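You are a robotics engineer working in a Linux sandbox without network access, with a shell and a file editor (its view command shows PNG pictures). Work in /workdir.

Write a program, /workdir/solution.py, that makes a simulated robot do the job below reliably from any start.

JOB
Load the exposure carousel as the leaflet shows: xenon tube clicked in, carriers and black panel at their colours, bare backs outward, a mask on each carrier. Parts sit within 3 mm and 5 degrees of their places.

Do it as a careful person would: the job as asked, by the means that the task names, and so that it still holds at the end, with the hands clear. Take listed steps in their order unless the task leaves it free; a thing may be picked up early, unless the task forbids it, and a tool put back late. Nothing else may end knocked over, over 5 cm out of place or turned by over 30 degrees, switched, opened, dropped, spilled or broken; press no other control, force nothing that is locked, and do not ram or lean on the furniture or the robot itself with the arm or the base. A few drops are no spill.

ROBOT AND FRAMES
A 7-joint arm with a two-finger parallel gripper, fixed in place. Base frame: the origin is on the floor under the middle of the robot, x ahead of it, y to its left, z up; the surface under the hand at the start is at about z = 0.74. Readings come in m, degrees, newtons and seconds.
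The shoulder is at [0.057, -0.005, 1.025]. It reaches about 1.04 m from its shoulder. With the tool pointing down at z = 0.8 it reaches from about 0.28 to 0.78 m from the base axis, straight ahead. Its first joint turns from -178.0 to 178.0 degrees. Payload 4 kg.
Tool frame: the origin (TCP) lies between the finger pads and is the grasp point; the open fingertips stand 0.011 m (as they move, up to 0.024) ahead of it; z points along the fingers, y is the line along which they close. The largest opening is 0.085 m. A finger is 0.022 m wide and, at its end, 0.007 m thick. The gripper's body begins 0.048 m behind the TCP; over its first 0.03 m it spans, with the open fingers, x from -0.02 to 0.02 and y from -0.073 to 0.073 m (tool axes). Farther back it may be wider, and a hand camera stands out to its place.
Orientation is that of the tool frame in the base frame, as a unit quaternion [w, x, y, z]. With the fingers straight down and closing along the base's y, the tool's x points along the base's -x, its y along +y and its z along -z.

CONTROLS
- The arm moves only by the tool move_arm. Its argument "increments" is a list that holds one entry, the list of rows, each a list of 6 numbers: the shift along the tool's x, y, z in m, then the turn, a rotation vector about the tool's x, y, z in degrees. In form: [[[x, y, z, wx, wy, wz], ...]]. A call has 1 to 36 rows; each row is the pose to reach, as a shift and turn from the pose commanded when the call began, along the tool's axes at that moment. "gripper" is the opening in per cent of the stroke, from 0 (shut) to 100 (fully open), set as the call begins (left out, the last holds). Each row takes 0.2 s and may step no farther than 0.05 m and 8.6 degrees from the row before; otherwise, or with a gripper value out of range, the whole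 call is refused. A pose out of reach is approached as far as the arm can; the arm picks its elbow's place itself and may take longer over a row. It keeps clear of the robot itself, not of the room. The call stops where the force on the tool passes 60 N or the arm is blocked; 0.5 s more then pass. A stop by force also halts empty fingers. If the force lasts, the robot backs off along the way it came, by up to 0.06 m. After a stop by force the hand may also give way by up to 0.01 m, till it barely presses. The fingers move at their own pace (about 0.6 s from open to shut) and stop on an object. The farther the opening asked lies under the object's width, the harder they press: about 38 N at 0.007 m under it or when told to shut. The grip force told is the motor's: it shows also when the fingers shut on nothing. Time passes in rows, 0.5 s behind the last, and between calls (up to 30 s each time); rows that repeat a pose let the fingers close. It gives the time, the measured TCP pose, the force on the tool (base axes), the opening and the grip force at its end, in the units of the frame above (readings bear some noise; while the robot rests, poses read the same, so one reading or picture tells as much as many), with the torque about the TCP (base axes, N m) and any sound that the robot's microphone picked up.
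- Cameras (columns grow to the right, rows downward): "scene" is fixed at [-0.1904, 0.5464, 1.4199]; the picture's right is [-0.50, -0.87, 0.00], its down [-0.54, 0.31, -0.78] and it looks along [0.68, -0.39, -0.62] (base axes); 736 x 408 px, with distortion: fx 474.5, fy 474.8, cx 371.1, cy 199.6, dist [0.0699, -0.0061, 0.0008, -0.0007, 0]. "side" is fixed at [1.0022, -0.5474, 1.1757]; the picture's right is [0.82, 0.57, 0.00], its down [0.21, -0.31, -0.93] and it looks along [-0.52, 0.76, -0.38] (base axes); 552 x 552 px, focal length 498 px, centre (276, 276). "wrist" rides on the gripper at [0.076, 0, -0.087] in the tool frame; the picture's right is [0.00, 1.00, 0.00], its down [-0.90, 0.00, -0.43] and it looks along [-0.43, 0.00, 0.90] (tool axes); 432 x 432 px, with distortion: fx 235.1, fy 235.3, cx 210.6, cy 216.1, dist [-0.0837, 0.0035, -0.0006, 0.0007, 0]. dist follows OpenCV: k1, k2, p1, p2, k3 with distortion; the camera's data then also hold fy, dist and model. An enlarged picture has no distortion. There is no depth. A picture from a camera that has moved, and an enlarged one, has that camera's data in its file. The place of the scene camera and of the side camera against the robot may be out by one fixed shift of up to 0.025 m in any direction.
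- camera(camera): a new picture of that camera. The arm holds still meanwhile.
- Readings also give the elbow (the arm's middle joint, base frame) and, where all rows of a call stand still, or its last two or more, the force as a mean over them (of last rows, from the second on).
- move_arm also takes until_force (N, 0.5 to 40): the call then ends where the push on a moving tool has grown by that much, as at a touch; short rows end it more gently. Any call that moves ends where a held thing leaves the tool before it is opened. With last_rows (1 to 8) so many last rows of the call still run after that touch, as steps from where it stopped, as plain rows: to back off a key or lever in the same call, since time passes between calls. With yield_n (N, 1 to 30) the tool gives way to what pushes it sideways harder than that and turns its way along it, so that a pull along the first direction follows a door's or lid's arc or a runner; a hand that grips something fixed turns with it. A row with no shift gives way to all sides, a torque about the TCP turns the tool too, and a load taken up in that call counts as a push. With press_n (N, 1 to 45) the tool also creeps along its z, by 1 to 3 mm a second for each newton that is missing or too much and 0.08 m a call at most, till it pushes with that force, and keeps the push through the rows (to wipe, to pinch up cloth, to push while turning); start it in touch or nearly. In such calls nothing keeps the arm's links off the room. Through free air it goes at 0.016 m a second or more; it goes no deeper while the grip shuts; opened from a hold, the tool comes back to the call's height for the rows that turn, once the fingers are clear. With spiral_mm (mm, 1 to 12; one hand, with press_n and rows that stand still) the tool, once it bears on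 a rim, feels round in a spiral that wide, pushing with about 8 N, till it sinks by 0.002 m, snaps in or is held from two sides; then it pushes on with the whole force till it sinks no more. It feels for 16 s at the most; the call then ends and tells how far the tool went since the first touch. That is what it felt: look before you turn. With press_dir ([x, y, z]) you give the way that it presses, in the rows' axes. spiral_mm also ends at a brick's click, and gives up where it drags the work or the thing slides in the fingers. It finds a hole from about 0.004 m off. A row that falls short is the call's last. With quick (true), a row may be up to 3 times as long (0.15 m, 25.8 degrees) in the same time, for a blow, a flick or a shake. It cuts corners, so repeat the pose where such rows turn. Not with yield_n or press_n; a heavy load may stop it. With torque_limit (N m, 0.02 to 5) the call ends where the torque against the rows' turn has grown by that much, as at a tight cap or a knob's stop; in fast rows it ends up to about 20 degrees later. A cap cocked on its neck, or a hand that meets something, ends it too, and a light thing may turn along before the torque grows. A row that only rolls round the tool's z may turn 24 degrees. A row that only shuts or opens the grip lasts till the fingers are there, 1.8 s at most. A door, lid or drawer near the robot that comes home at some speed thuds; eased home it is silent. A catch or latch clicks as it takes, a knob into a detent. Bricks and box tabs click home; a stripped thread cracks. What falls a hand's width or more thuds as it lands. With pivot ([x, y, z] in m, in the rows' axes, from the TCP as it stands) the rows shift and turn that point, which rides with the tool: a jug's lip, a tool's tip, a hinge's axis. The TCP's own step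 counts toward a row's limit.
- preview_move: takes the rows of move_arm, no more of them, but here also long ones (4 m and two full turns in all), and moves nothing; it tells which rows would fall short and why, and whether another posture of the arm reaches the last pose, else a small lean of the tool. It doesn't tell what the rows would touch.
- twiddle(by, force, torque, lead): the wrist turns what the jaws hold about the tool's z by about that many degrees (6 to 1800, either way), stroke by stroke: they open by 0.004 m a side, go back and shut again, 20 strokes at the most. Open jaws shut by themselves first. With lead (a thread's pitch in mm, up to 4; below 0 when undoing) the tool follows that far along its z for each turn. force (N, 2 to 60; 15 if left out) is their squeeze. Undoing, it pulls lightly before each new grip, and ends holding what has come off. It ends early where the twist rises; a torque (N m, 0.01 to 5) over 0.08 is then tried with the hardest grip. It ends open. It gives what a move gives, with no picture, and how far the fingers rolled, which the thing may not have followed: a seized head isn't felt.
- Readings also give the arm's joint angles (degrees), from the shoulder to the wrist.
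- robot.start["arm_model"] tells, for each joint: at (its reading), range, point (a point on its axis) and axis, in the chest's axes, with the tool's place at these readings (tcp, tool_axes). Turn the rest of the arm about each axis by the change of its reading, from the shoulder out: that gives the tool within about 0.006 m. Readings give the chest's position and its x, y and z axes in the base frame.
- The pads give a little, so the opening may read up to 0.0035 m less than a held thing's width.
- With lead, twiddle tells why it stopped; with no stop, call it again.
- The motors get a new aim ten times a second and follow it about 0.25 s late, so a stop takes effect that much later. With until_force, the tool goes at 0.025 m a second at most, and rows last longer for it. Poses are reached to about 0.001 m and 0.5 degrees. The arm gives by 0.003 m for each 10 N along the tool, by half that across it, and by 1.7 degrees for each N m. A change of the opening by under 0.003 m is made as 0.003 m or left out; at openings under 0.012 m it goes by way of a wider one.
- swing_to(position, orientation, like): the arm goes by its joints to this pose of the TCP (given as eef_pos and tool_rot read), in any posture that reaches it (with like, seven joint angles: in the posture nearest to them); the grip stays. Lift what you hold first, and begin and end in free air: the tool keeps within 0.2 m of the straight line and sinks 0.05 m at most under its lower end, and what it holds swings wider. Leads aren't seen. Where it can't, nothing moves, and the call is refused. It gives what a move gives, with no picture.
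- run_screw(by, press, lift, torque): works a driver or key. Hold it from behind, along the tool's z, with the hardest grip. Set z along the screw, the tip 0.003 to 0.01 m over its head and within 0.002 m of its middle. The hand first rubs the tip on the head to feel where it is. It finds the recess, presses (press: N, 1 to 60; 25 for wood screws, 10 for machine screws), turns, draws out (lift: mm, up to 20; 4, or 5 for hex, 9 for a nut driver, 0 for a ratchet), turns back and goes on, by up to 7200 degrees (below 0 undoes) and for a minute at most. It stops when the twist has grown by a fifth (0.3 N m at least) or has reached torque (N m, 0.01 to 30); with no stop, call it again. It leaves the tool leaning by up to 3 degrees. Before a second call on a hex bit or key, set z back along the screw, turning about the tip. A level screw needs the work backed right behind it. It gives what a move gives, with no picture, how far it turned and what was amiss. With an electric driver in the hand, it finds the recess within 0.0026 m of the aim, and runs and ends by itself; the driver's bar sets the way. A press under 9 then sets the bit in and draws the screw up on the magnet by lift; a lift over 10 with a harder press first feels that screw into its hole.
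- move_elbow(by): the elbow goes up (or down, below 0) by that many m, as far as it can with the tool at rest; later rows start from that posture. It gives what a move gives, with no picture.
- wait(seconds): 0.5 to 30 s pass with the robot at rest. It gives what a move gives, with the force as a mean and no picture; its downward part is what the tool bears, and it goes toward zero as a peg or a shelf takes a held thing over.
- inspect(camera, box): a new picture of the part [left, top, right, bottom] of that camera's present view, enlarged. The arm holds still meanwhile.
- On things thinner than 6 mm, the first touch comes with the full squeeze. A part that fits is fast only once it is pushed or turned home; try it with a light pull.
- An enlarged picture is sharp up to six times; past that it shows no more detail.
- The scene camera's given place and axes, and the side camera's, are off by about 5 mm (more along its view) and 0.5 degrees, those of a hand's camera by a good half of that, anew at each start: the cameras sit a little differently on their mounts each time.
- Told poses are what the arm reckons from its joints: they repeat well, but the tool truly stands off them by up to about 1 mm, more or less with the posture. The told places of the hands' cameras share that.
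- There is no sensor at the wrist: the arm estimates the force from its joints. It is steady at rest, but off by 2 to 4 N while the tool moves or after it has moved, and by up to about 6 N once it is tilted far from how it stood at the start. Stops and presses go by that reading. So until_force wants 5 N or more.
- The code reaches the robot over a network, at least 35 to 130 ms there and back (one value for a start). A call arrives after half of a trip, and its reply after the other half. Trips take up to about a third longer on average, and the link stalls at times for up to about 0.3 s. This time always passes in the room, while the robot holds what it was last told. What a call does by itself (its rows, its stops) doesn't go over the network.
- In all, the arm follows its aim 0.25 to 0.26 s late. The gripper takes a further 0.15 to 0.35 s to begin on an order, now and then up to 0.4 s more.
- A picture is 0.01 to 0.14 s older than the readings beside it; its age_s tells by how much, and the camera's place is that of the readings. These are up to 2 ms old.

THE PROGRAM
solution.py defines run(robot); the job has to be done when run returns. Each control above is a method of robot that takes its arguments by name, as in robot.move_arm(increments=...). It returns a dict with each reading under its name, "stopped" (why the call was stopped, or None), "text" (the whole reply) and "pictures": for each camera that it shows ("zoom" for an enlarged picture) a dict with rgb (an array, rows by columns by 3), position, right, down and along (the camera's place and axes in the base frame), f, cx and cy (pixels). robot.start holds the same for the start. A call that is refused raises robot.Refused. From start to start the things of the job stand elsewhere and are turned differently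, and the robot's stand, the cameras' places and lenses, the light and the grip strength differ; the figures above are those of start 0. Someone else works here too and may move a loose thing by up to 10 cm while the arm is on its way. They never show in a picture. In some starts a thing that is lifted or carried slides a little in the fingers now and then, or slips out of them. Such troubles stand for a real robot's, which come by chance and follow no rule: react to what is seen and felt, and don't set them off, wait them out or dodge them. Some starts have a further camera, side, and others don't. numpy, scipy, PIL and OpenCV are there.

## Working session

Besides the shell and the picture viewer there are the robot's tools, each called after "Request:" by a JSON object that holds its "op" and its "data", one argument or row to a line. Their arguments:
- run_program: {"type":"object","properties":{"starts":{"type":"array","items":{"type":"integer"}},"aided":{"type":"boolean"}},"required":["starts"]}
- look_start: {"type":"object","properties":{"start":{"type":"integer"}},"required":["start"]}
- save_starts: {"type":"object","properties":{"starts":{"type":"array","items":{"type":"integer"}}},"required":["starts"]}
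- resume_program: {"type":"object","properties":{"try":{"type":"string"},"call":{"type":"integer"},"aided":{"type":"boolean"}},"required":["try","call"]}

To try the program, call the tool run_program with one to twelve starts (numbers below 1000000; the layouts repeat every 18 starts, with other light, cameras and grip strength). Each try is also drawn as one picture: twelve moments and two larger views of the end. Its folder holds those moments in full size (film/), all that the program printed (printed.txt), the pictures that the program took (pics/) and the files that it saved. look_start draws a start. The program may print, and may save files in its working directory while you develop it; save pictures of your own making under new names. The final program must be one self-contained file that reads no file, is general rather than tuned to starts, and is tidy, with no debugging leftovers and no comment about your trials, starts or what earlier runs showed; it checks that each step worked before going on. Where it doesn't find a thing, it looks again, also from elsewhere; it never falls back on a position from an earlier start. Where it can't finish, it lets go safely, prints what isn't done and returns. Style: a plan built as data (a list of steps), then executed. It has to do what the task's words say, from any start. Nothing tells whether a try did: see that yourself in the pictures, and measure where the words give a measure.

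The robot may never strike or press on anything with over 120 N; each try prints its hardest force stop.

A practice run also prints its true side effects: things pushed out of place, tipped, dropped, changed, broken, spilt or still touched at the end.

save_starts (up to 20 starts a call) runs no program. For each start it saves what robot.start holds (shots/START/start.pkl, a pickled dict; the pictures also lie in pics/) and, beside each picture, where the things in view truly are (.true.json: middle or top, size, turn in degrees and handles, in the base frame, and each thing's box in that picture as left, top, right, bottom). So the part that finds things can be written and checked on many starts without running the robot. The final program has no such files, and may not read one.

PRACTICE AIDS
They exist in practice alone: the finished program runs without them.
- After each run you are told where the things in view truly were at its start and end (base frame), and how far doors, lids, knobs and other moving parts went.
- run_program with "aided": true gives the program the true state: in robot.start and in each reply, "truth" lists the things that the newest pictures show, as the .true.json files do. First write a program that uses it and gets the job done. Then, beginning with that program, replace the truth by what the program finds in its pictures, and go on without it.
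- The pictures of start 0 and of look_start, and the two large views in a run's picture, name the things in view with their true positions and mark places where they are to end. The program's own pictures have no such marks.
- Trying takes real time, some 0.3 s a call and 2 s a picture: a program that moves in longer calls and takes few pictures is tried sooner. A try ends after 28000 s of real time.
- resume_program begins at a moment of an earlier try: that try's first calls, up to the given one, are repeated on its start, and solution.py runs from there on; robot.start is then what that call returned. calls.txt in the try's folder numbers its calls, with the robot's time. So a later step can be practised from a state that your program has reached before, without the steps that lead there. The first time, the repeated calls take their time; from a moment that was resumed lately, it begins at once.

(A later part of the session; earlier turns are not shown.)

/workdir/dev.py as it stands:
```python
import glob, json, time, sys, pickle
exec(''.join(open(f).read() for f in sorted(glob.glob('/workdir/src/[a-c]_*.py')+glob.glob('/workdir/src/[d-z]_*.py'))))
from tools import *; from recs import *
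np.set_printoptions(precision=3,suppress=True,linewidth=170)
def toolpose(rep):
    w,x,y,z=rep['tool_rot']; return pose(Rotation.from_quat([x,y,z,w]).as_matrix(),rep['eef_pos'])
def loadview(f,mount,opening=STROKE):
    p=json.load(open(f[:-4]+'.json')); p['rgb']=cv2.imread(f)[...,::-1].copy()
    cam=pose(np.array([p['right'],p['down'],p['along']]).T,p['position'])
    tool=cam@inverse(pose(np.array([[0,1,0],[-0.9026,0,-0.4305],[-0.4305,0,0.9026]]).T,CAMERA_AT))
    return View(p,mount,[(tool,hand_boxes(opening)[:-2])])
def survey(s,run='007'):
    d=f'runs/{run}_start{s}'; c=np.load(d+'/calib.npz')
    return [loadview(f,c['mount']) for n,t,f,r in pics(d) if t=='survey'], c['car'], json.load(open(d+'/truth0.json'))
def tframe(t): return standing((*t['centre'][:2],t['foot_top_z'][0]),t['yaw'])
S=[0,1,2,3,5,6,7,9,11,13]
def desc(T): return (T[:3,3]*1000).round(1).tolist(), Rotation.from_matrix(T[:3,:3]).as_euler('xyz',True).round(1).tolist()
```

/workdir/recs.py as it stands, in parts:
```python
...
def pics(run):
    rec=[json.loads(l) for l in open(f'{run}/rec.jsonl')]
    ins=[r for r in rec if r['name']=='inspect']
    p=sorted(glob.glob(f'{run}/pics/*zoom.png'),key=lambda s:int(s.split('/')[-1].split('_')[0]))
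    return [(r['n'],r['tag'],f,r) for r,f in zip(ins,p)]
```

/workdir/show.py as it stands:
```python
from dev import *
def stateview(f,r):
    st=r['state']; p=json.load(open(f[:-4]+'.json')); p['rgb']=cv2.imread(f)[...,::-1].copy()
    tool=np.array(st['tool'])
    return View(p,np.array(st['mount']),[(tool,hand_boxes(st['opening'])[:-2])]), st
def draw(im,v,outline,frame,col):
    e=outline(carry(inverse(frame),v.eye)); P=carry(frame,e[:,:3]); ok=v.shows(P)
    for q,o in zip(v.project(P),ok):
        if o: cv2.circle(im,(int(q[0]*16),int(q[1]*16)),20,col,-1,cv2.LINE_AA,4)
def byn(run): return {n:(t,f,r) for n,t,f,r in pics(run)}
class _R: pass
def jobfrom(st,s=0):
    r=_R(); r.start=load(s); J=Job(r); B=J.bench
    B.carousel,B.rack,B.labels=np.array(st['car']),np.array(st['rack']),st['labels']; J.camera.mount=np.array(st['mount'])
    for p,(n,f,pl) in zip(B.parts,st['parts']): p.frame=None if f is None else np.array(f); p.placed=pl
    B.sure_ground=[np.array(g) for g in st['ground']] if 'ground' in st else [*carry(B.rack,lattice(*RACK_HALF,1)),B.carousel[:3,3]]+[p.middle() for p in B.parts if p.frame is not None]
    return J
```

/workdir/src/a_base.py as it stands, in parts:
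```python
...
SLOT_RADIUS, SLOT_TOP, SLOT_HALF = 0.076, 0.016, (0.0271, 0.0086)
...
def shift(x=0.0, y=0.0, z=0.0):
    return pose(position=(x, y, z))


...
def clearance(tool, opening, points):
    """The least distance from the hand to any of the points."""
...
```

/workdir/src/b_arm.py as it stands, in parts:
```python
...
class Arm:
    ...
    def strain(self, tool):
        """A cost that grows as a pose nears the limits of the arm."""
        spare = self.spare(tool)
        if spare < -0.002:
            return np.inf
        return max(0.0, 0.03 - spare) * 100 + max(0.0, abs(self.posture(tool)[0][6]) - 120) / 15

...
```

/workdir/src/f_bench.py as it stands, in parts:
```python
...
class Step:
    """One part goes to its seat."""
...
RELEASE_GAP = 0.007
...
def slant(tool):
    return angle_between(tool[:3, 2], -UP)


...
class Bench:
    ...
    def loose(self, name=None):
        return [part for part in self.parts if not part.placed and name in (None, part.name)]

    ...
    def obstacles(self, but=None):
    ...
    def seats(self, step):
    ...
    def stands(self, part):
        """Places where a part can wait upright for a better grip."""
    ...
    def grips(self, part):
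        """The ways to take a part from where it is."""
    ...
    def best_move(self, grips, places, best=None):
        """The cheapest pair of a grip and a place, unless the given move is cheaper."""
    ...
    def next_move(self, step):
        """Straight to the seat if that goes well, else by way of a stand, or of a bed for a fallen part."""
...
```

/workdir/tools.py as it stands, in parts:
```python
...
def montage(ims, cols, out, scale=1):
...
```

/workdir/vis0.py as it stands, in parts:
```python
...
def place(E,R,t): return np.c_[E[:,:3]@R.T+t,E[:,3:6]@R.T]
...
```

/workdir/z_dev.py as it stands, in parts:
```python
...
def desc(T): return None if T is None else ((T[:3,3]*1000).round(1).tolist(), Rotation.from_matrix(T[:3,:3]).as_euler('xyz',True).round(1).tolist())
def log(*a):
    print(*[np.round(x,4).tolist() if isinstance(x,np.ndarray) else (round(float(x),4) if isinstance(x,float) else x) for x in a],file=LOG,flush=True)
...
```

Request:
{"op": "run_program", "data": {
  "starts": [1,6,7,9],
  "aided": true
}}

```text
start 1: the program ran to its end; ended at 1450 s after 1221 calls; force stops 0; side effects: carrier black on the floor; picture: runs/012_start1/film.png
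truly, at the start (base frame, m): red specimen carrier middle [0.302, 0.515, 0.81], turned -26.0 degrees; cover mask middle [0.537, 0.099, 0.759], turned -171.0 degrees; yellow specimen carrier middle [0.208, 0.472, 0.81], turned -26.0 degrees; cover mask middle [0.737, 0.097, 0.759], turned -127.0 degrees; green specimen carrier middle [0.184, 0.572, 0.81], turned -26.0 degrees; cover mask middle [0.668, 0.103, 0.759], turned -18.0 degrees; blue specimen carrier middle [0.267, 0.443, 0.81], turned -26.0 degrees; cover mask middle [0.618, 0.221, 0.759], turned 81.0 degrees; purple specimen carrier middle [0.362, 0.486, 0.81], turned -26.0 degrees; cover mask middle [0.72, 0.226, 0.759], turned 59.0 degrees; orange specimen carrier middle [0.243, 0.543, 0.81], turned -26.0 degrees; cover mask middle [0.628, 0.008, 0.759], turned -99.0 degrees; black panel middle [0.149, 0.5, 0.81], turned -26.0 degrees; filter cylinder middle [0.662, -0.072, 0.802], turned 20.0 degrees; filter cover middle [0.504, 0.178, 0.75], turned 165.0 degrees; xenon tube middle [0.327, 0.414, 0.806], turned -26.0 degrees
truly, at the end (base frame, m): red specimen carrier middle [0.346, 0.331, 0.762], turned 2.0 degrees; cover mask middle [0.621, 0.36, 0.785], turned 109.0 degrees; yellow specimen carrier middle [0.557, 0.261, 0.81], turned -174.0 degrees; cover mask middle [0.573, 0.409, 0.785], turned 161.0 degrees; green specimen carrier middle [0.612, 0.295, 0.81], turned -123.0 degrees; cover mask middle [0.612, 0.294, 0.785], turned 58.0 degrees; blue specimen carrier middle [0.62, 0.36, 0.81], turned 109.0 degrees; cover mask middle [0.618, 0.221, 0.759], turned 81.0 degrees; purple specimen carrier middle [0.573, 0.408, 0.81], turned -19.0 degrees; cover mask middle [0.72, 0.226, 0.759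], turned 59.0 degrees; orange specimen carrier middle [0.45, 0.16, 0.744], turned -150.0 degrees; cover mask middle [0.557, 0.261, 0.785], turned -174.0 degrees; black panel middle [0.075, 0.558, 0.004], turned -107.0 degrees; filter cylinder middle [0.548, 0.336, 0.812], turned 19.0 degrees; filter cover middle [0.548, 0.335, 0.877], turned 5.0 degrees; xenon tube middle [0.548, 0.336, 0.806], turned 169.0 degrees
The blue: it slipped out of the fingers; looking again.
The yellow: it slipped out of the fingers; looking again.
The red: it slipped out of the fingers; looking again.
The orange: it slipped out of the fingers; looking again.
The black: it slipped out of the fingers; looking again.
GIVE UP red to the red slot no grip gets at the black
The orange: it is not where it was seen; looking again.
GIVE UP orange to the orange slot no grip gets at the black
GIVE UP black to the black slot no grip gets at the black
The carousel is loaded.

start 6: the program ran to its end; ended at 1683 s after 1215 calls; force stops 0; side effects: none; picture: runs/012_start6/film.png
truly, at the start (base frame, m): red specimen carrier middle [0.439, 0.495, 0.81], turned -60.0 degrees; cover mask middle [0.61, 0.094, 0.759], turned 40.0 degrees; yellow specimen carrier middle [0.336, 0.513, 0.81], turned -60.0 degrees; cover mask middle [0.614, 0.004, 0.759], turned 129.0 degrees; green specimen carrier middle [0.373, 0.61, 0.81], turned -60.0 degrees; cover mask middle [0.841, -0.078, 0.759], turned 47.0 degrees; blue specimen carrier middle [0.369, 0.456, 0.81], turned -60.0 degrees; cover mask middle [0.742, 0.161, 0.759], turned 96.0 degrees; purple specimen carrier middle [0.471, 0.438, 0.81], turned -60.0 degrees; cover mask middle [0.804, 0.1, 0.759], turned 65.0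 degrees; orange specimen carrier middle [0.406, 0.552, 0.81], turned -60.0 degrees; cover mask middle [0.713, 0.048, 0.759], turned -56.0 degrees; black panel middle [0.304, 0.57, 0.81], turned -60.0 degrees; filter cylinder middle [0.695, -0.042, 0.802], turned 6.0 degrees; filter cover middle [0.862, 0.001, 0.75], turned 42.0 degrees; xenon tube middle [0.401, 0.398, 0.806], turned -60.0 degrees
truly, at the end (base frame, m): red specimen carrier middle [0.565, 0.211, 0.81], turned 135.0 degrees; cover mask middle [0.531, 0.147, 0.748], turned 30.0 degrees; yellow specimen carrier middle [0.628, 0.19, 0.81], turned -174.0 degrees; cover mask middle [0.565, 0.21, 0.785], turned 134.0 degrees; green specimen carrier middle [0.389, 0.71, 0.744], turned 27.0 degrees; cover mask middle [0.644, 0.337, 0.785], turned 160.0 degrees; blue specimen carrier middle [0.466, 0.421, 0.764], turned -70.0 degrees; cover mask middle [0.676, 0.128, 0.747], turned 74.0 degrees; purple specimen carrier middle [0.644, 0.337, 0.81], turned -19.0 degrees; cover mask middle [0.628, 0.19, 0.785], turned 6.0 degrees; orange specimen carrier middle [0.578, 0.329, 0.81], turned 31.0 degrees; cover mask middle [0.578, 0.329, 0.785], turned 31.0 degrees; black panel middle [0.362, 0.597, 0.772], turned -66.0 degrees; filter cylinder middle [0.619, 0.264, 0.812], turned -21.0 degrees; filter cover middle [0.619, 0.263, 0.877], turned 24.0 degrees; xenon tube middle [0.619, 0.265, 0.806], turned 2.0 degrees
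The tube: it slipped out of the fingers; looking again.
The cylinder: it slipped out of the fingers; looking again.
The cover: it slipped out of the fingers; looking again.
The green: it slipped out of the fingers; looking again.
The blue: it slipped out of the fingers; looking again.
The black: it slipped out of the fingers; looking again.
The orange: it slipped out of the fingers; looking again.
GIVE UP green to the green slot no grip gets at the black
GIVE UP blue to the blue slot no grip gets at the black
GIVE UP black to the black slot no grip gets at the black
The mask: it slipped out of the fingers; looking again.
The mask: it slipped out of the fingers; looking again.
The mask: it slipped out of the fingers; looking again.
The mask: the arm did not get there with it; looking again.
The cover: the fingers did not close on it; looking again.
The cover: something is in the way of the fingers; looking again.
The cover: it is not where it was seen; looking again.
The cover: it is not where it was seen; looking again.
Stopped: row 1 steps farther than a row can; nothing moved. Not done: cover to the centre.

start 7: the program ran to its end; ended at 1279 s after 903 calls; force stops 0; side effects: none; picture: runs/012_start7/film.png
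truly, at the start (base frame, m): red specimen carrier middle [0.227, 0.515, 0.81], turned -28.0 degrees; cover mask middle [0.459, 0.148, 0.759], turned -139.0 degrees; yellow specimen carrier middle [0.131, 0.475, 0.81], turned -28.0 degrees; cover mask middle [0.403, 0.181, 0.759], turned -56.0 degrees; green specimen carrier middle [0.11, 0.576, 0.81], turned -28.0 degrees; cover mask middle [0.545, 0.075, 0.759], turned 48.0 degrees; blue specimen carrier middle [0.189, 0.444, 0.81], turned -28.0 degrees; cover mask middle [0.481, 0.238, 0.759], turned 63.0 degrees; purple specimen carrier middle [0.285, 0.484, 0.81], turned -28.0 degrees; cover mask middle [0.551, 0.179, 0.759], turned -15.0 degrees; orange specimen carrier middle [0.168, 0.546, 0.81], turned -28.0 degrees; cover mask middle [0.645, 0.088, 0.759], turned -12.0 degrees; black panel middle [0.072, 0.506, 0.81], turned -28.0 degrees; filter cylinder middle [0.624, 0.211, 0.802], turned -165.0 degrees; filter cover middle [0.628, 0.33, 0.75], turned 34.0 degrees; xenon tube middle [0.248, 0.413, 0.806], turned -28.0 degrees
truly, at the end (base frame, m): red specimen carrier middle [0.389, 0.317, 0.81], turned 134.0 degrees; cover mask middle [0.45, 0.296, 0.785], turned -173.0 degrees; yellow specimen carrier middle [0.45, 0.295, 0.81], turned -174.0 degrees; cover mask middle [0.389, 0.317, 0.785], turned -46.0 degrees; green specimen carrier middle [0.14, 0.527, 0.8], turned -28.0 degrees; cover mask middle [0.468, 0.442, 0.785], turned 161.0 degrees; blue specimen carrier middle [0.303, 0.47, 0.772], turned -32.0 degrees; cover mask middle [0.481, 0.245, 0.752], turned 63.0 degrees; purple specimen carrier middle [0.467, 0.442, 0.81], turned -19.0 degrees; cover mask middle [0.356, 0.188, 0.747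], turned -115.0 degrees; orange specimen carrier middle [0.172, 0.553, 0.81], turned -28.0 degrees; cover mask middle [0.564, 0.175, 0.747], turned -36.0 degrees; black panel middle [0.366, 0.38, 0.81], turned 84.0 degrees; filter cylinder middle [0.442, 0.372, 0.812], turned -144.0 degrees; filter cover middle [0.442, 0.373, 0.877], turned -139.0 degrees; xenon tube middle [0.442, 0.371, 0.806], turned -125.0 degrees
The tube: it slipped out of the fingers; looking again.
The cylinder: it slipped out of the fingers; looking again.
The green: it slipped out of the fingers; looking again.
The blue: it slipped out of the fingers; looking again.
The yellow: it slipped out of the fingers; looking again.
The purple: it is not where it was seen; looking again.
The orange: it slipped out of the fingers; looking again.
The black: it slipped out of the fingers; looking again.
The blue: it is not where it was seen; looking again.
GIVE UP green to the green slot no grip gets at the blue
GIVE UP blue to the blue slot no grip gets at the orange
GIVE UP orange to the orange slot no grip gets at the orange
The mask: it slipped out of the fingers; looking again.
The mask: it slipped out of the fingers; looking again.
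The mask: it slipped out of the fingers; looking again.
The mask: it slipped out of the fingers; looking again.
The carousel is loaded.

start 9: the program ran to its end; ended at 4147 s after 3373 calls; force stops 0; side effects: none; picture: runs/012_start9/film.png
truly, at the start (base frame, m): red specimen carrier middle [0.444, 0.572, 0.81], turned -55.0 degrees; cover mask middle [0.546, 0.133, 0.759], turned -128.0 degrees; yellow specimen carrier middle [0.34, 0.58, 0.81], turned -55.0 degrees; cover mask middle [0.673, 0.077, 0.759], turned 157.0 degrees; green specimen carrier middle [0.368, 0.68, 0.81], turned -55.0 degrees; cover mask middle [0.713, 0.006, 0.759], turned -27.0 degrees; blue specimen carrier middle [0.378, 0.526, 0.81], turned -55.0 degrees; cover mask middle [0.72, 0.197, 0.759], turned 30.0 degrees; purple specimen carrier middle [0.481, 0.518, 0.81], turned -55.0 degrees; cover mask middle [0.584, 0.041, 0.759], turned -78.0 degrees; orange specimen carrier middle [0.406, 0.626, 0.81], turned -55.0 degrees; cover mask middle [0.756, 0.142, 0.759], turned -98.0 degrees; black panel middle [0.303, 0.635, 0.81], turned -55.0 degrees; filter cylinder middle [0.411, 0.277, 0.802], turned -21.0 degrees; filter cover middle [0.8, 0.226, 0.75], turned -56.0 degrees; xenon tube middle [0.416, 0.472, 0.806], turned -55.0 degrees
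truly, at the end (base frame, m): red specimen carrier middle [0.53, 0.246, 0.81], turned 135.0 degrees; cover mask middle [0.541, 0.368, 0.792], turned -148.0 degrees; yellow specimen carrier middle [0.592, 0.225, 0.81], turned -174.0 degrees; cover mask middle [0.592, 0.225, 0.785], turned -174.0 degrees; green specimen carrier middle [0.648, 0.26, 0.81], turned -122.0 degrees; cover mask middle [0.53, 0.246, 0.785], turned -45.0 degrees; blue specimen carrier middle [0.578, 0.355, 0.77], turned 123.0 degrees; cover mask middle [0.72, 0.026, 0.759], turned -119.0 degrees; purple specimen carrier middle [0.463, 0.486, 0.754], turned -136.0 degrees; cover mask middle [0.607, 0.102, 0.747], turned -35.0 degrees; orange specimen carrier middle [0.541, 0.369, 0.81], turned 32.0 degrees; cover mask middle [0.648, 0.26, 0.785], turned -122.0 degrees; black panel middle [0.508, 0.309, 0.81], turned 84.0 degrees; filter cylinder middle [0.584, 0.3, 0.812], turned -50.0 degrees; filter cover middle [0.583, 0.301, 0.877], turned 42.0 degrees; xenon tube middle [0.583, 0.301, 0.806], turned -139.0 degrees
The yellow: it slipped out of the fingers; looking again.
The blue: it slipped out of the fingers; looking again.
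The red: it slipped out of the fingers; looking again.
The red: it is not where it was seen; looking again.
The red: the arm did not get there with it; looking again.
The purple: it is not where it was seen; looking again.
The purple: it slipped out of the fingers; looking again.
The purple: something is in the way of the fingers; looking again.
The black: it slipped out of the fingers; looking again.
The blue: it slipped out of the fingers; looking again.
GIVE UP blue to the blue slot no grip gets at the purple
GIVE UP purple to the purple slot no grip gets at the purple
The mask: it slipped out of the fingers; looking again.
The mask: it does not go into its guide; looking again.
The mask: it does not go into its guide; looking again.
The mask: it does not go into its guide; looking again.
The mask: it does not go into its guide; looking again.
The mask: it does not go into its guide; looking again.
The mask: it does not go into its guide; looking again.
The mask: it does not go into its guide; looking again.
The mask: it does not go into its guide; looking again.
The mask: it does not go into its guide; looking again.
The mask: it slipped out of the fingers; looking again.
The mask: it slipped out of the fingers; looking again.
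The mask: it is not at its seat; looking again.
The mask: the fingers did not close on it; looking again.
The mask: it does not go into its guide; looking again.
The mask: it does not go into its guide; looking again.
The mask: it does not go into its guide; looking again.
The mask: it does not go into its guide; looking again.
The mask: it does not go into its guide; looking again.
The mask: it does not go into its guide; looking again.
The mask: it does not go into its guide; looking again.
GIVE UP mask to the orange slot too many tries
The carousel is loaded.
```

```bash
cd /workdir && cat > lg.sh <<'E'
#!/bin/bash
# mishaps and what followed
awk '/^!!|^FORCED|^GIVE|^REFUSED|^CRASH/{on=1} /^perform/{on=0; p=$0} on&&/^(!!|FORCED|GIVE|REFUSED|CRASH|search|candidates|next_move|examine|sits_right|enter)/{print}' $1/log.txt | sed 's/ cpu .*//; s/, / /g; s/TRUE-EST/T/; s/it slipped out of the fingers/slip/' | cut -c1-${2:-170}
E
chmod +x lg.sh; ./lg.sh runs/012_start1; echo; ./lg.sh runs/012_start7 | sed -n '17,75p'
```

```text
FORCED DROP [455.7 429.3 903.9]
!! 199 blue>blue/put slip
candidates 209 -> 4 [(0.64 [374 553 745] 87) (0.61 [375 554 745] 87) (0.6 [375 552 754] 93)]
candidates 217 -> 6 [(0.65 [374 553 745] 88) (0.65 [374 554 744] 88) (0.59 [375 554 749] 90)]
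search 217 -> blue ([323.5 584.2 744.0] [-90.0 0.0 -121.1]) T [20.1 -9.2 -0.0] yaw 62.0/-121.1 tilt 90/90
next_move 217 -> cost 23.1+6.0 side 270 tilt 38 slant 52/38 open 0.052 rel 0.0 final from [323.5 584.2 744.0]
examine 224 -> T [19.4 -10.1 0.0] yaw 62.0/-117.9 tilt 90/90
enter 246 -> True
sits_right 251 -> True T [0.2 -0.2 0.0] yaw 109.0/-70.7 tilt 180/0
FORCED DROP [237.3 440.5 903.9]
!! 268 yellow>yellow/put slip
candidates 277 -> 4 [(0.84 [220 369 746] 89) (0.83 [219 369 748] 93) (0.79 [221 370 755] 96)]
candidates 286 -> 6 [(0.86 [220 368 744] 89) (0.8 [220 369 752] 95) (0.74 [202 264 757] 100)]
search 286 -> yellow ([231.4 427.9 744.0] [90.0 -0.0 -10.7]) T [-12.2 103.0 66.0] yaw -26.0/-10.7 tilt 0/90
next_move 286 -> cost 14.3+61.8 side 90 tilt 90 slant 0/0 open 0.061 rel 0.0 ('STAGE' ([419.2 212.0 744.0] [90.0 0.0 30.0])) from [231.4 427.9 744.0]
examine 292 -> T [-11.9 103.2 66.3] yaw -26.0/-10.8 tilt 0/90
enter 315 -> True
next_move 317 -> cost 19.2+4.3 side 270 tilt 60 slant 30/60 open 0.061 rel 0.0 final from [419.2 212.0 744.0]
examine 324 -> T [-242.6 312.1 65.8] yaw -26.0/30.0 tilt 0/90
enter 345 -> True
sits_right 351 -> True T [-348.0 212.0 0.0] yaw -26.0/-173.6 tilt 0/0
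FORCED DROP [442.8 343.6 904.9]
!! 400 red>red/put slip
candidates 410 -> 4 [(0.75 [346 330 763] 87) (0.56 [238 312 774] 98) (0.54 [348 330 768] 90)]
candidates 418 -> 6 [(0.84 [345 331 763] 90) (0.58 [240 310 773] 99) (0.57 [345 331 763] 90)]
search 418 -> red ([403.9 343.4 762.5] [94.8 90.0 -73.4]) T [-43.2 183.9 47.5] yaw -26.0/-73.4 tilt 0/90
!! 418 red>red/next_move no grip gets at the red
FORCED DROP [283.9 527.4 903.9]
!! 439 orange>orange/put slip
candidates 449 -> 4 [(0.84 [186 615 748] 90) (0.75 [167 622 752] 87) (0.62 [167 625 746] 89)]
candidates 457 -> 6 [(0.87 [186 615 749] 89) (0.78 [186 614 754] 94) (0.67 [93 654 774] 115)]
search 457 -> orange ([243.6 596.7 749.2] [-90.0 15.8 71.5]) T [56.3 -72.7 60.8] yaw -26.0/71.5 tilt 0/90
next_move 457 -> cost 63.9+102.9 side 90 tilt 97 slant 17/8 open 0.061 rel 0.0 ('STAGE' ([419.2 212.0 744.0] [-90.0 0.0 -150.0])) from [243.6 596.7 749.2]
examine 464 -> T [56.1 -72.3 61.2] yaw -26.0/71.5 tilt 0/90
enter 491 -> True
next_move 493 -> cost 14.3+61.8 side 90 tilt 90 slant 0/0 open 0.061 rel 0.0 ('STAGE' ([419.2 212.0 744.0] [-90.0 0.0 -150.0])) from [419.2 212.0 744.0]
examine 500 -> T [-207.4 382.0 66.1] yaw -26.0/-149.7 tilt 0/90
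enter 520 -> True
next_move 522 -> cost 14.3+61.8 side 90 tilt 90 slant 0/0 open 0.061 rel 0.0 ('STAGE' ([419.2 212.0 744.0] [-90.0 0.0 -150.0])) from [419.2 212.0 744.0]
examine 528 -> T [-206.7 383.3 66.3] yaw -26.0/-150.6 tilt 0/90
enter 545 -> True
next_move 547 -> cost 14.3+61.8 side 90 tilt 90 slant 0/0 open 0.061 rel 0.0 ('STAGE' ([419.2 212.0 744.0] [-90.0 0.0 -150.0])) from [419.2 212.0 744.0]
examine 553 -> T [-207.0 383.1 66.2] yaw -26.0/-149.8 tilt 0/90
enter 573 -> True
next_move 575 -> cost 14.3+61.8 side 90 tilt 90 slant 0/0 open 0.061 rel 0.0 ('STAGE' ([419.2 212.0 744.0] [-90.0 0.0 -150.0])) from [419.2 212.0 744.0]
examine 581 -> T [-207.0 383.1 66.4] yaw -26.0/-149.7 tilt 0/90
enter 603 -> True
next_move 605 -> cost 14.3+61.8 side 90 tilt 90 slant 0/0 open 0.061 rel 0.0 ('STAGE' ([419.2 212.0 744.0] [-90.0 0.0 -150.0])) from [419.2 212.0 744.0]
examine 611 -> T [-205.2 383.7 66.1] yaw -26.0/-149.6 tilt 0/90
enter 631 -> True
next_move 633 -> cost 14.3+61.8 side 90 tilt 90 slant 0/0 open 0.061 rel 0.0 ('STAGE' ([419.2 212.0 744.0] [-90.0 0.0 -150.0])) from [419.2 212.0 744.0]
examine 639 -> T [-206.4 382.7 66.3] yaw -26.0/-149.9 tilt 0/90
enter 660 -> True
next_move 662 -> cost 14.3+61.8 side 90 tilt 90 slant 0/0 open 0.061 rel 0.0 ('STAGE' ([419.2 212.0 744.0] [-90.0 0.0 -150.0])) from [419.2 212.0 744.0]
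examine 668 -> T [-206.9 383.1 66.4] yaw -26.0/-150.3 tilt 0/90
enter 686 -> True
next_move 688 -> cost 14.3+61.8 side 90 tilt 90 slant 0/0 open 0.061 rel 0.0 ('STAGE' ([419.2 212.0 744.0] [-90.0 0.0 -150.0])) from [419.2 212.0 744.0]
examine 694 -> T [-206.5 383.5 66.0] yaw -26.0/-150.1 tilt 0/90
enter 719 -> True
!! 721 orange>orange too many tries
FORCED DROP [170.6 494.5 903.9]
!! 738 black>black/put slip
candidates 748 -> 4 [(0.64 [228 479 813] 156) (0.62 [204 491 816] 159) (0.62 [209 453 816] 162)]
candidates 757 -> 6 [(0.59 [193 452 815] 155) (0.57 [214 480 823] 167) (0.57 [209 482 822] 168)]
search 757 -> black ([179.4 432.1 870.2] [156.3 4.3 154.4]) T [-44.6 47.9 -5.4] yaw -26.0/154.4 tilt 0/156
!! 757 black>black/next_move no grip gets at the black
GIVE UP red to the red slot no grip gets at the black
!! 917 orange>orange/examine it is not where it was seen
candidates 926 -> 4 [(0.86 [479 164 743] 90) (0.67 [489 146 744] 89) (0.67 [488 146 749] 95)]
candidates 935 -> 6 [(0.87 [479 164 743] 89) (0.81 [478 164 748] 93) (0.71 [532 74 761] 106)]
search 935 -> orange ([450.1 217.1 744.0] [-90.0 0.0 -150.5]) T [-236.7 378.1 66.0] yaw -26.0/-150.5 tilt 0/90
next_move 935 -> cost 14.3+61.8 side 90 tilt 90 slant 0/0 open 0.061 rel 0.0 ('STAGE' ([419.2 212.0 744.0] [-90.0 0.0 -150.0])) from [450.1 217.1 744.0]
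examine 941 -> T [-236.5 377.9 66.4] yaw -26.0/-150.2 tilt 0/90
enter 963 -> True
next_move 965 -> cost 14.3+61.8 side 90 tilt 90 slant 0/0 open 0.061 rel 0.0 ('STAGE' ([419.2 212.0 744.0] [-90.0 0.0 -150.0])) from [419.2 212.0 744.0]
examine 971 -> T [-205.6 384.1 66.2] yaw -26.0/-150.0 tilt 0/90
enter 994 -> True
next_move 996 -> cost 14.3+61.8 side 90 tilt 90 slant 0/0 open 0.061 rel 0.0 ('STAGE' ([419.2 212.0 744.0] [-90.0 0.0 -150.0])) from [419.2 212.0 744.0]
examine 1002 -> T [-207.4 384.1 66.3] yaw -26.0/-149.4 tilt 0/90
enter 1027 -> True
next_move 1029 -> cost 14.3+61.8 side 90 tilt 90 slant 0/0 open 0.061 rel 0.0 ('STAGE' ([419.2 212.0 744.0] [-90.0 0.0 -150.0])) from [419.2 212.0 744.0]
examine 1035 -> T [-206.4 384.4 66.3] yaw -26.0/-149.7 tilt 0/90
enter 1060 -> True
!! 1062 orange>orange too many tries
!! 1062 black>black/next_move no grip gets at the black
GIVE UP orange to the orange slot no grip gets at the black
!! 1062 black>black/next_move no grip gets at the black
GIVE UP black to the black slot no grip gets at the black

enter 178 -> True
sits_right 182 -> True T [0.5 -0.3 -0.5] yaw -144.0/-19.2 tilt 0/0
FORCED DROP [148.8 510.2 903.9]
!! 231 green>green/put slip
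candidates 241 -> 4 [(0.71 [123 525 809] 3) (0.68 [126 530 811] 8) (0.67 [141 528 812] 19)]
candidates 249 -> 6 [(0.71 [131 531 914] 167) (0.71 [124 518 916] 176) (0.7 [124 522 809] 0)]
search 249 -> green ([141.3 540.1 973.1] [167.8 1.6 -39.4]) T [-7.9 -9.4 -104.5] yaw -39.0/-39.4 tilt 0/168
!! 249 green>green/next_move no grip gets at the green
FORCED DROP [302.9 434.5 904.6]
!! 271 blue>blue/put slip
candidates 281 -> 4 [(0.7 [313 501 889] 146) (0.69 [313 507 886] 138) (0.67 [288 448 801] 33)]
candidates 289 -> 6 [(0.65 [311 510 883] 135) (0.64 [314 509 885] 135) (0.63 [313 506 887] 141)]
search 289 -> blue ([323.5 550.5 926.3] [136.3 -7.9 -24.3]) T [-22.9 -62.3 -82.3] yaw -28.0/-24.3 tilt 34/136
!! 289 blue>blue/next_move no grip gets at the blue
FORCED DROP [147.0 411.8 920.0]
!! 307 yellow>yellow/put slip
candidates 318 -> 4 [(0.77 [59 426 750] 86) (0.73 [61 423 759] 97) (0.72 [61 424 757] 94)]
candidates 327 -> 6 [(0.73 [58 426 748] 84) (0.7 [59 426 753] 88) (0.66 [61 425 762] 99)]
search 327 -> yellow ([7.4 396.8 743.2] [84.7 -0.6 120.4]) T [2.0 0.0 -3.7] yaw 120.0/120.4 tilt 81/85
next_move 327 -> cost 18.5+103.1 side 90 tilt 112 slant 28/23 open 0.052 rel 0.0 ('STAGE' ([587.6 325.4 744.0] [90.0 0.0 30.0])) from [7.4 396.8 743.2]
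examine 335 -> T [1.8 0.0 -3.7] yaw 120.0/119.2 tilt 81/85
enter 366 -> True
next_move 368 -> cost 17.5+3.0 side 90 tilt 60 slant 30/60 open 0.061 rel 0.0 final from [587.6 325.4 744.0]
examine 374 -> T [0.1 0.6 0.0] yaw 30.0/30.3 tilt 90/90
enter 396 -> True
sits_right 402 -> True T [0.7 -0.3 0.0] yaw -174.0/-173.5 tilt 0/0
!! 408 purple>purple/examine it is not where it was seen
candidates 417 -> 4 [(0.71 [296 507 914] 163) (0.7 [290 510 913] 162) (0.67 [286 480 811] 15)]
candidates 425 -> 6 [(0.66 [287 490 809] 5) (0.65 [279 505 913] 164) (0.65 [294 506 912] 165)]
search 425 -> purple ([284.7 485.1 749.6] [-5.4 -0.2 -26.9]) T [0.9 -1.2 0.7] yaw -28.0/-26.9 tilt 7/5
!! 425 purple>purple/next_move no grip gets at the purple
FORCED DROP [180.9 540.8 1021.7]
!! 479 orange>orange/put slip
candidates 488 -> 4 [(0.7 [172 552 809] 6) (0.7 [158 547 812] 21) (0.69 [154 532 818] 37)]
candidates 497 -> 6 [(0.74 [179 567 913] 168) (0.71 [172 552 809] 6) (0.7 [171 548 809] 9)]
search 497 -> orange ([185.6 577.4 972.2] [168.5 0.5 -27.5]) T [-7.7 -14.0 -103.4] yaw -28.0/-27.5 tilt 7/169
!! 497 orange>orange/next_move no grip gets at the orange
!! 515 black>black/put slip
candidates 523 -> 4 [(0.8 [165 386 745] 91) (0.6 [164 386 754] 90) (0.6 [179 370 744] 89)]
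candidates 531 -> 6 [(0.82 [165 386 743] 89) (0.76 [165 387 747] 93) (0.56 [232 306 762] 108)]
search 531 -> black ([125.9 431.5 744.0] [-90.0 0.0 -138.7]) T [0.5 -0.4 -0.0] yaw -139.0/-138.7 tilt 90/90
next_move 531 -> cost 27.1+5.5 side 270 tilt 30 slant 60/30 open 0.061 rel 0.0 final from [125.9 431.5 744.0]
examine 539 -> T [-0.1 -0.2 0.2] yaw -139.0/-139.2 tilt 90/90
enter 566 -> True
sits_right 570 -> True T [-0.0 0.3 0.0] yaw 84.0/83.6 tilt 0/0
!! 570 green>green/next_move no grip gets at the green
!! 575 blue>blue/examine it is not where it was seen
candidates 584 -> 4 [(0.6 [263 485 841] 101) (0.57 [263 482 850] 109) (0.55 [266 491 836] 96)]
candidates 592 -> 6 [(0.51 [260 474 850] 108) (0.5 [262 481 841] 100) (0.5 [262 484 846] 104)]
candidates 600 -> 6 [(0.6 [296 473 900] 174) (0.57 [307 464 899] 168) (0.57 [300 445 885] 142)]
search 600 -> blue ([290.5 471.9 959.7] [-175.0 -3.2 -39.1]) T [-6.4 -23.8 -99.0] yaw -28.0/-39.1 tilt 34/174
!! 600 blue>blue/next_move no grip gets at the blue
!! 638 orange>orange/next_move no grip gets at the orange
!! 638 green>green/next_move no grip gets at the green
!! 638 blue>blue/next_move no grip gets at the blue
GIVE UP green to the green slot no grip gets at the blue
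!! 638 blue>blue/next_move no grip gets at the blue
!! 638 orange>orange/next_move no grip gets at the orange
GIVE UP blue to the blue slot no grip gets at the orange
```

```bash
cd /workdir && cat > t21.py <<'E'
from show import *
import sys
KEY={'mask':'cover mask','cover':'filter cover','cylinder':'filter cyl','tube':'xenon'}
def rings(run):
    """groups of search pictures: one entry per search call"""
    out=[]; prev=None
    for n,t,f,r in pics(run):
        if t.endswith('search'):
            if prev is None or not prev.endswith('search') or prev!=t: out.append(dict(run=run,name=t.split('>')[0],pics=[]))
            out[-1]['pics'].append((n,f,r))
        prev=t
    return out
if __name__=='__main__':
    ims=[]
    for a in sys.argv[1:]:
        s,n0=a.split(':'); P=pics('runs/'+s); i=[k for k,p in enumerate(P) if p[0]<=int(n0)][-1]
        ims+=[cv2.imread(p[2]) for p in P[i-3:i+1]]
    montage(ims,4,'m1.png',0.75)
E
python3 t21.py 012_start1:217 012_start7:249 012_start7:289
```

```text
(no output)
```

View /workdir/m1.png

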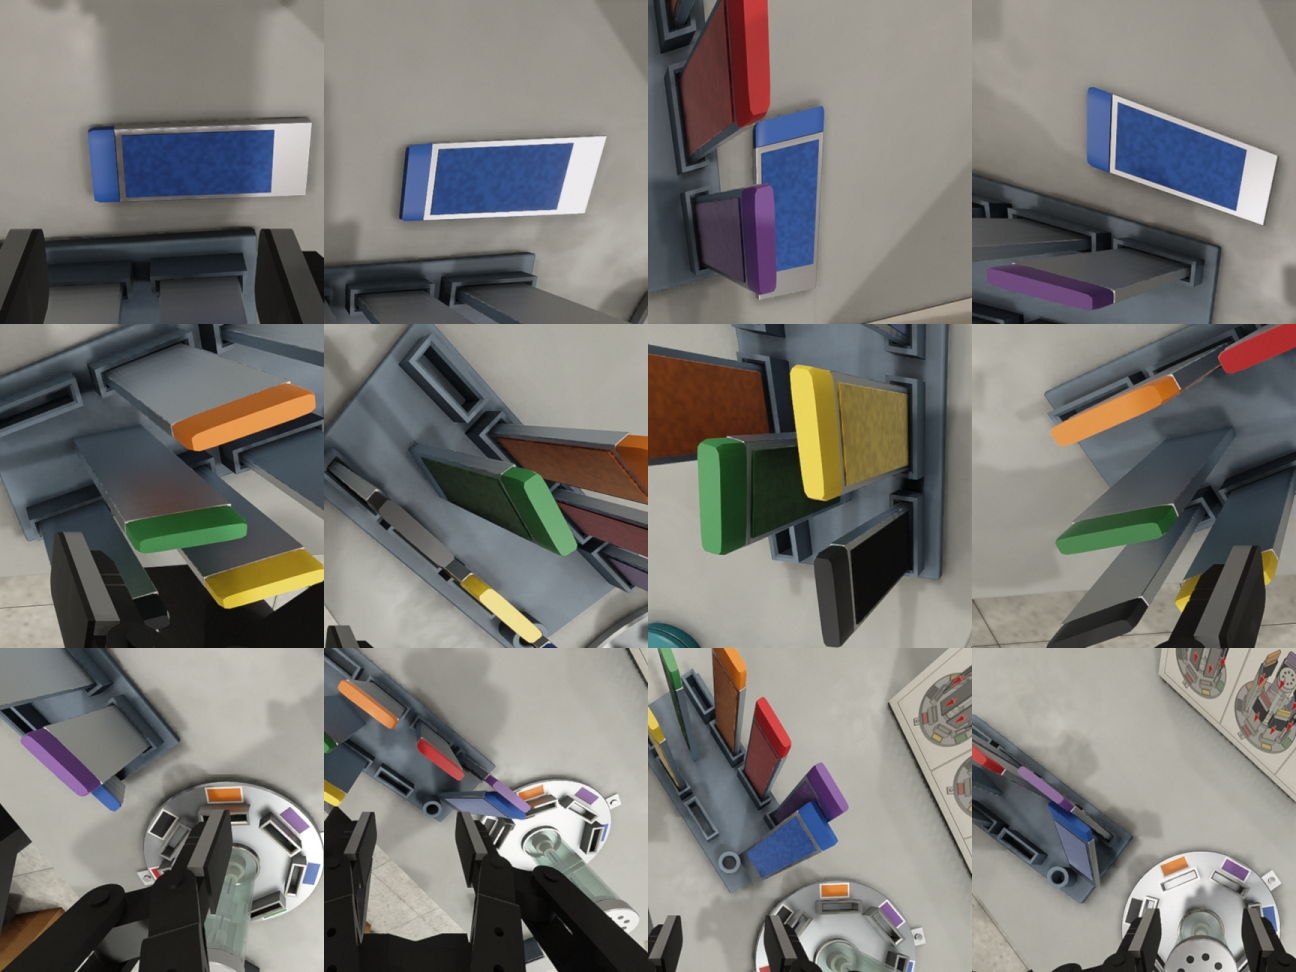

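```bash
cd /workdir && cat > t22.py <<'E'
from show import *
def at(run,n,s=1):
    P=[p for p in pics('runs/'+run) if p[0]<=n]; return jobfrom(P[-1][3]['state'],s)
if __name__=='__main__':
    J=at('012_start1',500); B=J.bench
    p=B.loose('orange')[0]; print(desc(p.frame)); G=list(B.grips(p))
    print([(g.side,round(slant(g.hold)),round(g.cost)) for g in G])
    st=Step('orange','orange',mouth=SLOT_TOP)
    S_=B.stands(p); print(len(S_))
    things=B.obstacles(p)
    for g in G:
        if slant(g.hold)>62: continue
        row=[]
        for pl in B.seats(st)+S_:
            tool=pl.frame@g.hold; row.append('%.0f/%.0f'%(J.arm.strain(shift(z=pl.mouth+.015)@tool),1000*clearance(tool,g.width+RELEASE_GAP,things)))
        print(g.side,round(slant(g.hold)),*row)
    J=at('012_start1',430); B=J.bench; p=B.loose('red')[0]; print(desc(p.frame),[(g.side,round(slant(g.hold)),round(g.cost)) for g in B.grips(p)])
E
python3 t22.py
```

```text
([420.0, 212.7, 743.9], [-90.0, 0.0, -149.5])
[(90, 53, 18), (90, 60, 17), (90, 68, 17), (90, 75, 16), (90, 83, 15), (90, 90, 14), (90, 97, 16), (90, 105, 18), (90, 112, 20), (90, 120, 23), (270, 120, 22), (270, 112, 21), (270, 105, 20), (270, 97, 18), (270, 90, 16), (270, 83, 17), (270, 75, 20), (270, 68, 21), (270, 60, 23), (270, 53, 24)]
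12
90 53 0/-11 inf/4 inf/3 inf/10 inf/10 3/5 inf/10 5/5 inf/10 6/10 inf/10 6/10 inf/10
90 60 1/-15 inf/4 inf/4 inf/10 inf/10 5/-3 inf/10 inf/-3 inf/10 inf/10 inf/10 inf/10 inf/10
270 60 0/-15 inf/4 inf/4 inf/10 inf/10 2/-3 inf/10 inf/-3 inf/10 inf/10 inf/10 inf/10 inf/10
270 53 0/-11 inf/4 inf/3 inf/10 inf/10 0/5 inf/10 2/5 inf/10 2/10 inf/10 2/10 inf/10
([403.9, 343.4, 762.5], [94.8, 90.0, -73.4]) [(0, 68, 22), (0, 75, 21), (0, 83, 21), (0, 90, 23), (0, 97, 25), (0, 105, 26), (0, 112, 28), (0, 120, 29), (180, 120, 23), (180, 112, 23), (180, 105, 22), (180, 97, 21), (180, 90, 21), (180, 83, 21), (180, 75, 21), (180, 68, 24)]
```

```bash
cd /workdir && python3 - <<'E'
from t22 import *
J=at('012_start1',500); B=J.bench; st=Step('orange','orange',mouth=SLOT_TOP)
m=B.next_move(st); print(m.cost,m.grip.cost,desc(m.place.frame))
p=B.loose('orange')[0]; G=list(B.grips(p)); m=B.best_move(G,B.stands(p)); print(m and m.cost)
print([(x.name,x.frame is not None and desc(x.frame)[0]) for x in B.parts if not x.placed])
E
```

```text
49.951548934865485 17.869459905616196 ([183.2, 572.0, 750.0], [0.0, 0.0, -26.0])
49.951548934865485
[('red', [403.9, 343.4, 762.5]), ('orange', [420.0, 212.7, 743.9]), ('black', [148.2, 500.0, 750.0]), ('mask', [718.1, 226.1, 740.0]), ('mask', [626.2, 8.0, 740.0]), ('mask', [667.5, 103.5, 740.0]), ('mask', [735.7, 97.2, 740.0]), ('mask', [536.5, 99.6, 740.0]), ('mask', [615.9, 221.2, 740.0])]
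```

```bash
cd /workdir && ./lg.sh runs/012_start6 150 | grep -v '^enter\|^sits_right.*True' | sed -n '16,200p' | cut -c1-160 | awk '!/no grip/ || !s[$3]++'
```

```text
!! 197 cover>centre/put slip
candidates 206 -> 4 [(0.8 [851 12 751] 2) (0.66 [852 11 756] 14) (0.46 [852 14 762] 32)]
candidates 214 -> 6 [(0.86 [851 12 752] 6) (0.44 [853 11 761] 163) (0.43 [849 14 760] 157)]
search 214 -> cover ([850.3 11.7 742.6] [3.8 -5.4 173.9]) T [3.7 -0.3 -2.5] yaw 38.0/173.9 tilt 0/7
next_move 214 -> cost 2.7+2.9 side 210 tilt 30 slant 23/30 open 0.072 rel 0.0 final from [850.3 11.7 742.6]
examine 220 -> T [3.7 -0.0 -2.3] yaw 38.0/175.7 tilt 0/7
FORCED DROP [428.9 590.5 904.2]
!! 262 green>green/put slip
candidates 271 -> 4 [(0.24 [365 591 921] 163) (0.24 [375 611 825] 7) (0.21 [367 591 917] 161)]
candidates 279 -> 4 [(0.23 [370 591 926] 161) (0.23 [376 609 823] 6) (0.21 [367 595 921] 163)]
candidates 288 -> 4 [(0.48 [364 697 761] 89) (0.41 [350 696 784] 116) (0.41 [312 708 754] 101)]
candidates 296 -> 6 [(0.72 [364 697 762] 89) (0.62 [363 696 763] 90) (0.59 [336 798 769] 97)]
search 296 -> green ([393.1 644.0 762.5] [-75.9 -90.0 13.7]) T [0.0 1.0 -0.5] yaw 129.0/13.7 tilt 90/90
!! 296 green>green/next_move no grip gets at the green
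FORCED DROP [419.9 409.0 903.8]
!! 354 blue>blue/put slip
candidates 364 -> 4 [(0.69 [422 419 811] 7) (0.68 [430 417 811] 14) (0.68 [417 415 809] 0)]
candidates 372 -> 6 [(0.72 [413 413 916] 176) (0.7 [431 421 912] 162) (0.7 [433 415 914] 162)]
search 372 -> blue ([410.5 412.2 976.2] [176.7 0.3 116.2]) T [4.3 1.6 -106.3] yaw -62.0/116.2 tilt 0/177
!! 372 blue>blue/next_move no grip gets at the blue
FORCED DROP [320.7 579.8 903.9]
!! 454 black>black/put slip
candidates 464 -> 4 [(0.8 [365 610 771] 90) (0.73 [365 610 776] 94) (0.62 [383 621 769] 84)]
candidates 472 -> 6 [(0.81 [365 610 771] 90) (0.57 [364 611 767] 93) (0.54 [365 610 771] 90)]
search 472 -> black ([314.8 578.0 771.2] [-90.2 -2.1 -57.5]) T [1.6 0.7 1.0] yaw -58.0/-57.5 tilt 90/90
!! 472 black>black/next_move no grip gets at the black
FORCED DROP [405.0 551.4 906.6]
!! 491 orange>orange/put slip
candidates 500 -> 4 [(0.8 [404 551 809] 0) (0.68 [369 534 824] 46) (0.66 [368 524 891] 123)]
candidates 508 -> 6 [(0.81 [404 551 809] 0) (0.67 [398 554 916] 173) (0.66 [396 555 914] 169)]
search 508 -> orange ([404.6 551.6 750.0] [-0.0 -0.0 -59.4]) T [1.4 1.4 -0.0] yaw -60.0/-59.4 tilt 0/0
next_move 508 -> cost 0.0+2.0 side 90 tilt 0 slant 0/0 open 0.061 rel 0.0 final from [404.6 551.6 750.0]
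examine 514 -> T [1.7 1.1 -0.2] yaw -60.0/-60.4 tilt 0/0
GIVE UP green to the green slot no grip gets at the black
GIVE UP blue to the blue slot no grip gets at the black
GIVE UP black to the black slot no grip gets at the black
FORCED DROP [567.2 137.9 832.6]
!! 648 mask>yellow/put slip
candidates 657 -> 4 [(0.69 [530 146 748] 90) (0.69 [529 146 749] 96) (0.69 [530 146 749] 90)]
candidates 665 -> 6 [(0.8 [529 146 748] 93) (0.8 [529 146 748] 85) (0.79 [529 146 748] 85)]
search 665 -> mask ([520.0 162.6 746.6] [-90.0 0.0 -150.1]) T [1.5 0.9 1.4] yaw 30.0/-150.1 tilt 85/90
next_move 665 -> cost 1.0+5.7 side 0 tilt 0 slant 0/0 open 0.0292 rel 0.036 final from [737.4 161.1 740.0]
examine 671 -> T [1.9 -0.0 -0.3] yaw 96.0/94.6 tilt 0/0
FORCED DROP [646.3 132.1 832.6]
!! 683 mask>yellow/put slip
candidates 692 -> 4 [(0.72 [674 128 746] 88) (0.71 [673 128 747] 86) (0.7 [673 128 747] 95)]
candidates 701 -> 6 [(0.82 [673 128 746] 88) (0.82 [673 128 746] 91) (0.82 [673 128 746] 91)]
search 701 -> mask ([655.4 133.5 746.6] [-90.0 0.0 -105.6]) T [2.3 -0.4 0.4] yaw 74.0/-105.6 tilt 90/90
next_move 701 -> cost 2.3+7.8 side 0 tilt 23 slant 23/23 open 0.0292 rel 0.042 final from [798.9 101.8 740.0]
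examine 707 -> T [1.8 0.3 -0.2] yaw 65.0/65.2 tilt 0/0
FORCED DROP [821.5 -35.7 831.4]
!! 758 mask>purple/put slip
candidates 768 -> 4 [(0.64 [812 -75 759] 1) (0.63 [812 -75 759] 175) (0.63 [812 -75 759] 176)]
candidates 779 -> 6 [(0.8 [813 -75 758] 179) (0.8 [813 -75 758] 179) (0.8 [812 -75 758] 0)]
search 779 -> mask ([813.0 -75.8 778.0] [-180.0 0.0 -128.2]) T [3.0 -0.2 -0.0] yaw 51.0/-128.2 tilt 0/180
next_move 779 -> cost 3.1+7.4 side 0 tilt 23 slant 23/23 open 0.0292 rel 0.042 final from [813.0 -75.8 778.0]
examine 785 -> T [2.8 -0.0 -0.3] yaw 51.0/-128.6 tilt 0/0
!! 805 mask>purple/put the arm did not get there with it
!! 811 mask>purple/put_back/put the arm did not get there with it
candidates 831 -> 4 [(0.7 [611 10 758] 179) (0.7 [611 10 757] 0) (0.69 [611 10 757] 179)]
candidates 839 -> 6 [(0.82 [611 10 758] 179) (0.81 [612 10 758] 0) (0.81 [611 10 758] 0)]
search 839 -> mask ([612.0 10.1 778.0] [180.0 -0.0 -168.6]) T [2.0 -0.1 -0.0] yaw -169.0/-168.6 tilt 0/180
next_move 839 -> cost 0.0+6.2 side 180 tilt 0 slant 0/0 open 0.0292 rel 0.036 final from [612.0 10.1 778.0]
examine 845 -> T [1.9 0.4 -0.4] yaw -169.0/-168.9 tilt 0/0
sits_right 879 -> False T [2.9 -1.8 2.0] yaw 24.0/-160.7 tilt 0/0
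!! 987 cover>centre/pick the fingers did not close on it
candidates 998 -> 4 [(0.44 [740 484 785] 57) (0.43 [656 551 772] 14) (0.42 [740 486 792] 64)]
candidates 1006 -> 6 [(0.51 [739 484 796] 72) (0.49 [740 483 786] 60) (0.49 [737 483 790] 68)]
candidates 1014 -> 6 [(0.52 [660 547 801] 82) (0.5 [657 556 794] 66) (0.5 [659 542 807] 68)]
candidates 1022 -> 4 [(0.49 [578 612 796] 76) (0.48 [578 613 791] 76) (0.47 [584 615 786] 68)]
candidates 1030 -> 6 [(0.53 [577 612 789] 81) (0.52 [575 609 781] 73) (0.52 [581 609 786] 81)]
candidates 1038 -> 4 [(0.47 [754 484 777] 39) (0.45 [804 424 786] 62) (0.45 [762 490 759] 11)]
candidates 1046 -> 6 [(0.49 [722 495 789] 80) (0.47 [725 498 788] 80) (0.47 [719 503 785] 75)]
candidates 1054 -> 6 [(0.5 [803 431 796] 58) (0.47 [804 435 794] 66) (0.45 [814 420 797] 63)]
search 1054 -> cover ([584.2 620.5 788.4] [-81.0 -0.0 139.4]) T [41.2 -350.0 87.0] yaw 24.0/139.4 tilt 0/81
next_move 1054 -> cost 4.1+2.9 side 90 tilt 30 slant 51/30 open 0.072 rel 0.0 final from [584.2 620.5 788.4]
examine 1064 -> T [39.1 -353.3 87.1] yaw 24.0/144.8 tilt 0/81
!! 1068 cover>centre/pick something is in the way of the fingers
candidates 1084 -> 4 [(0.46 [559 596 775] 84) (0.43 [563 598 791] 88) (0.42 [574 613 792] 89)]
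candidates 1092 -> 6 [(0.48 [578 611 792] 87) (0.48 [564 599 774] 88) (0.48 [565 599 789] 89)]
candidates 1100 -> 6 [(0.49 [663 546 791] 84) (0.48 [661 554 797] 66) (0.48 [656 545 783] 79)]
candidates 1109 -> 4 [(0.5 [289 706 747] 0) (0.49 [226 642 747] 0) (0.47 [289 705 752] 10)]
candidates 1117 -> 6 [(0.54 [288 706 746] 2) (0.46 [287 704 754] 166)]
candidates 1125 -> 6 [(0.55 [225 642 745] 0) (0.46 [226 641 754] 172) (0.44 [223 644 755] 166)]
candidates 1133 -> 6 [(0.52 [335 442 763] 90) (0.5 [335 443 769] 74) (0.49 [346 443 775] 74)]
candidates 1142 -> 4 [(0.51 [656 562 781] 81) (0.5 [661 549 764] 14) (0.5 [662 551 771] 13)]
candidates 1150 -> 6 [(0.55 [653 548 800] 92) (0.54 [659 550 796] 79) (0.52 [667 547 799] 68)]
search 1150 -> cover ([225.2 642.5 735.5] [0.2 -0.0 175.1]) T [393.8 -379.5 131.5] yaw 24.0/175.1 tilt 0/0
next_move 1150 -> cost 0.6+1.2 side 270 tilt 0 slant 0/0 open 0.072 rel 0.0 final from [225.2 642.5 735.5]
!! 1156 cover>centre/examine it is not where it was seen
candidates 1166 -> 4 [(0.5 [158 707 747] 0) (0.49 [288 705 747] 0) (0.49 [225 641 747] 0)]
candidates 1174 -> 6 [(0.53 [158 709 746] 0) (0.46 [158 707 754] 165) (0.45 [159 710 754] 167)]
candidates 1182 -> 6 [(0.56 [288 706 745] 0) (0.47 [286 705 754] 165) (0.45 [289 707 754] 171)]
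search 1182 -> cover ([288.6 706.0 735.3] [0.0 -0.2 -65.3]) T [330.4 -443.0 131.7] yaw 24.0/-65.3 tilt 0/0
next_move 1182 -> cost 4.5+1.5 side 150 tilt 8 slant 7/8 open 0.072 rel 0.0 final from [288.6 706.0 735.3]
!! 1188 cover>centre/examine it is not where it was seen
candidates 1197 -> 4 [(0.52 [225 642 745] 0) (0.5 [158 709 746] 1) (0.48 [288 705 747] 0)]
candidates 1205 -> 6 [(0.51 [225 642 745] 0) (0.45 [225 644 749] 2) (0.41 [224 644 755] 169)]
candidates 1213 -> 6 [(0.55 [158 709 745] 0) (0.46 [159 708 754] 166) (0.44 [156 709 754] 166)]
REFUSED 1214 move_arm row 1 steps farther than a row can; nothing moved
```

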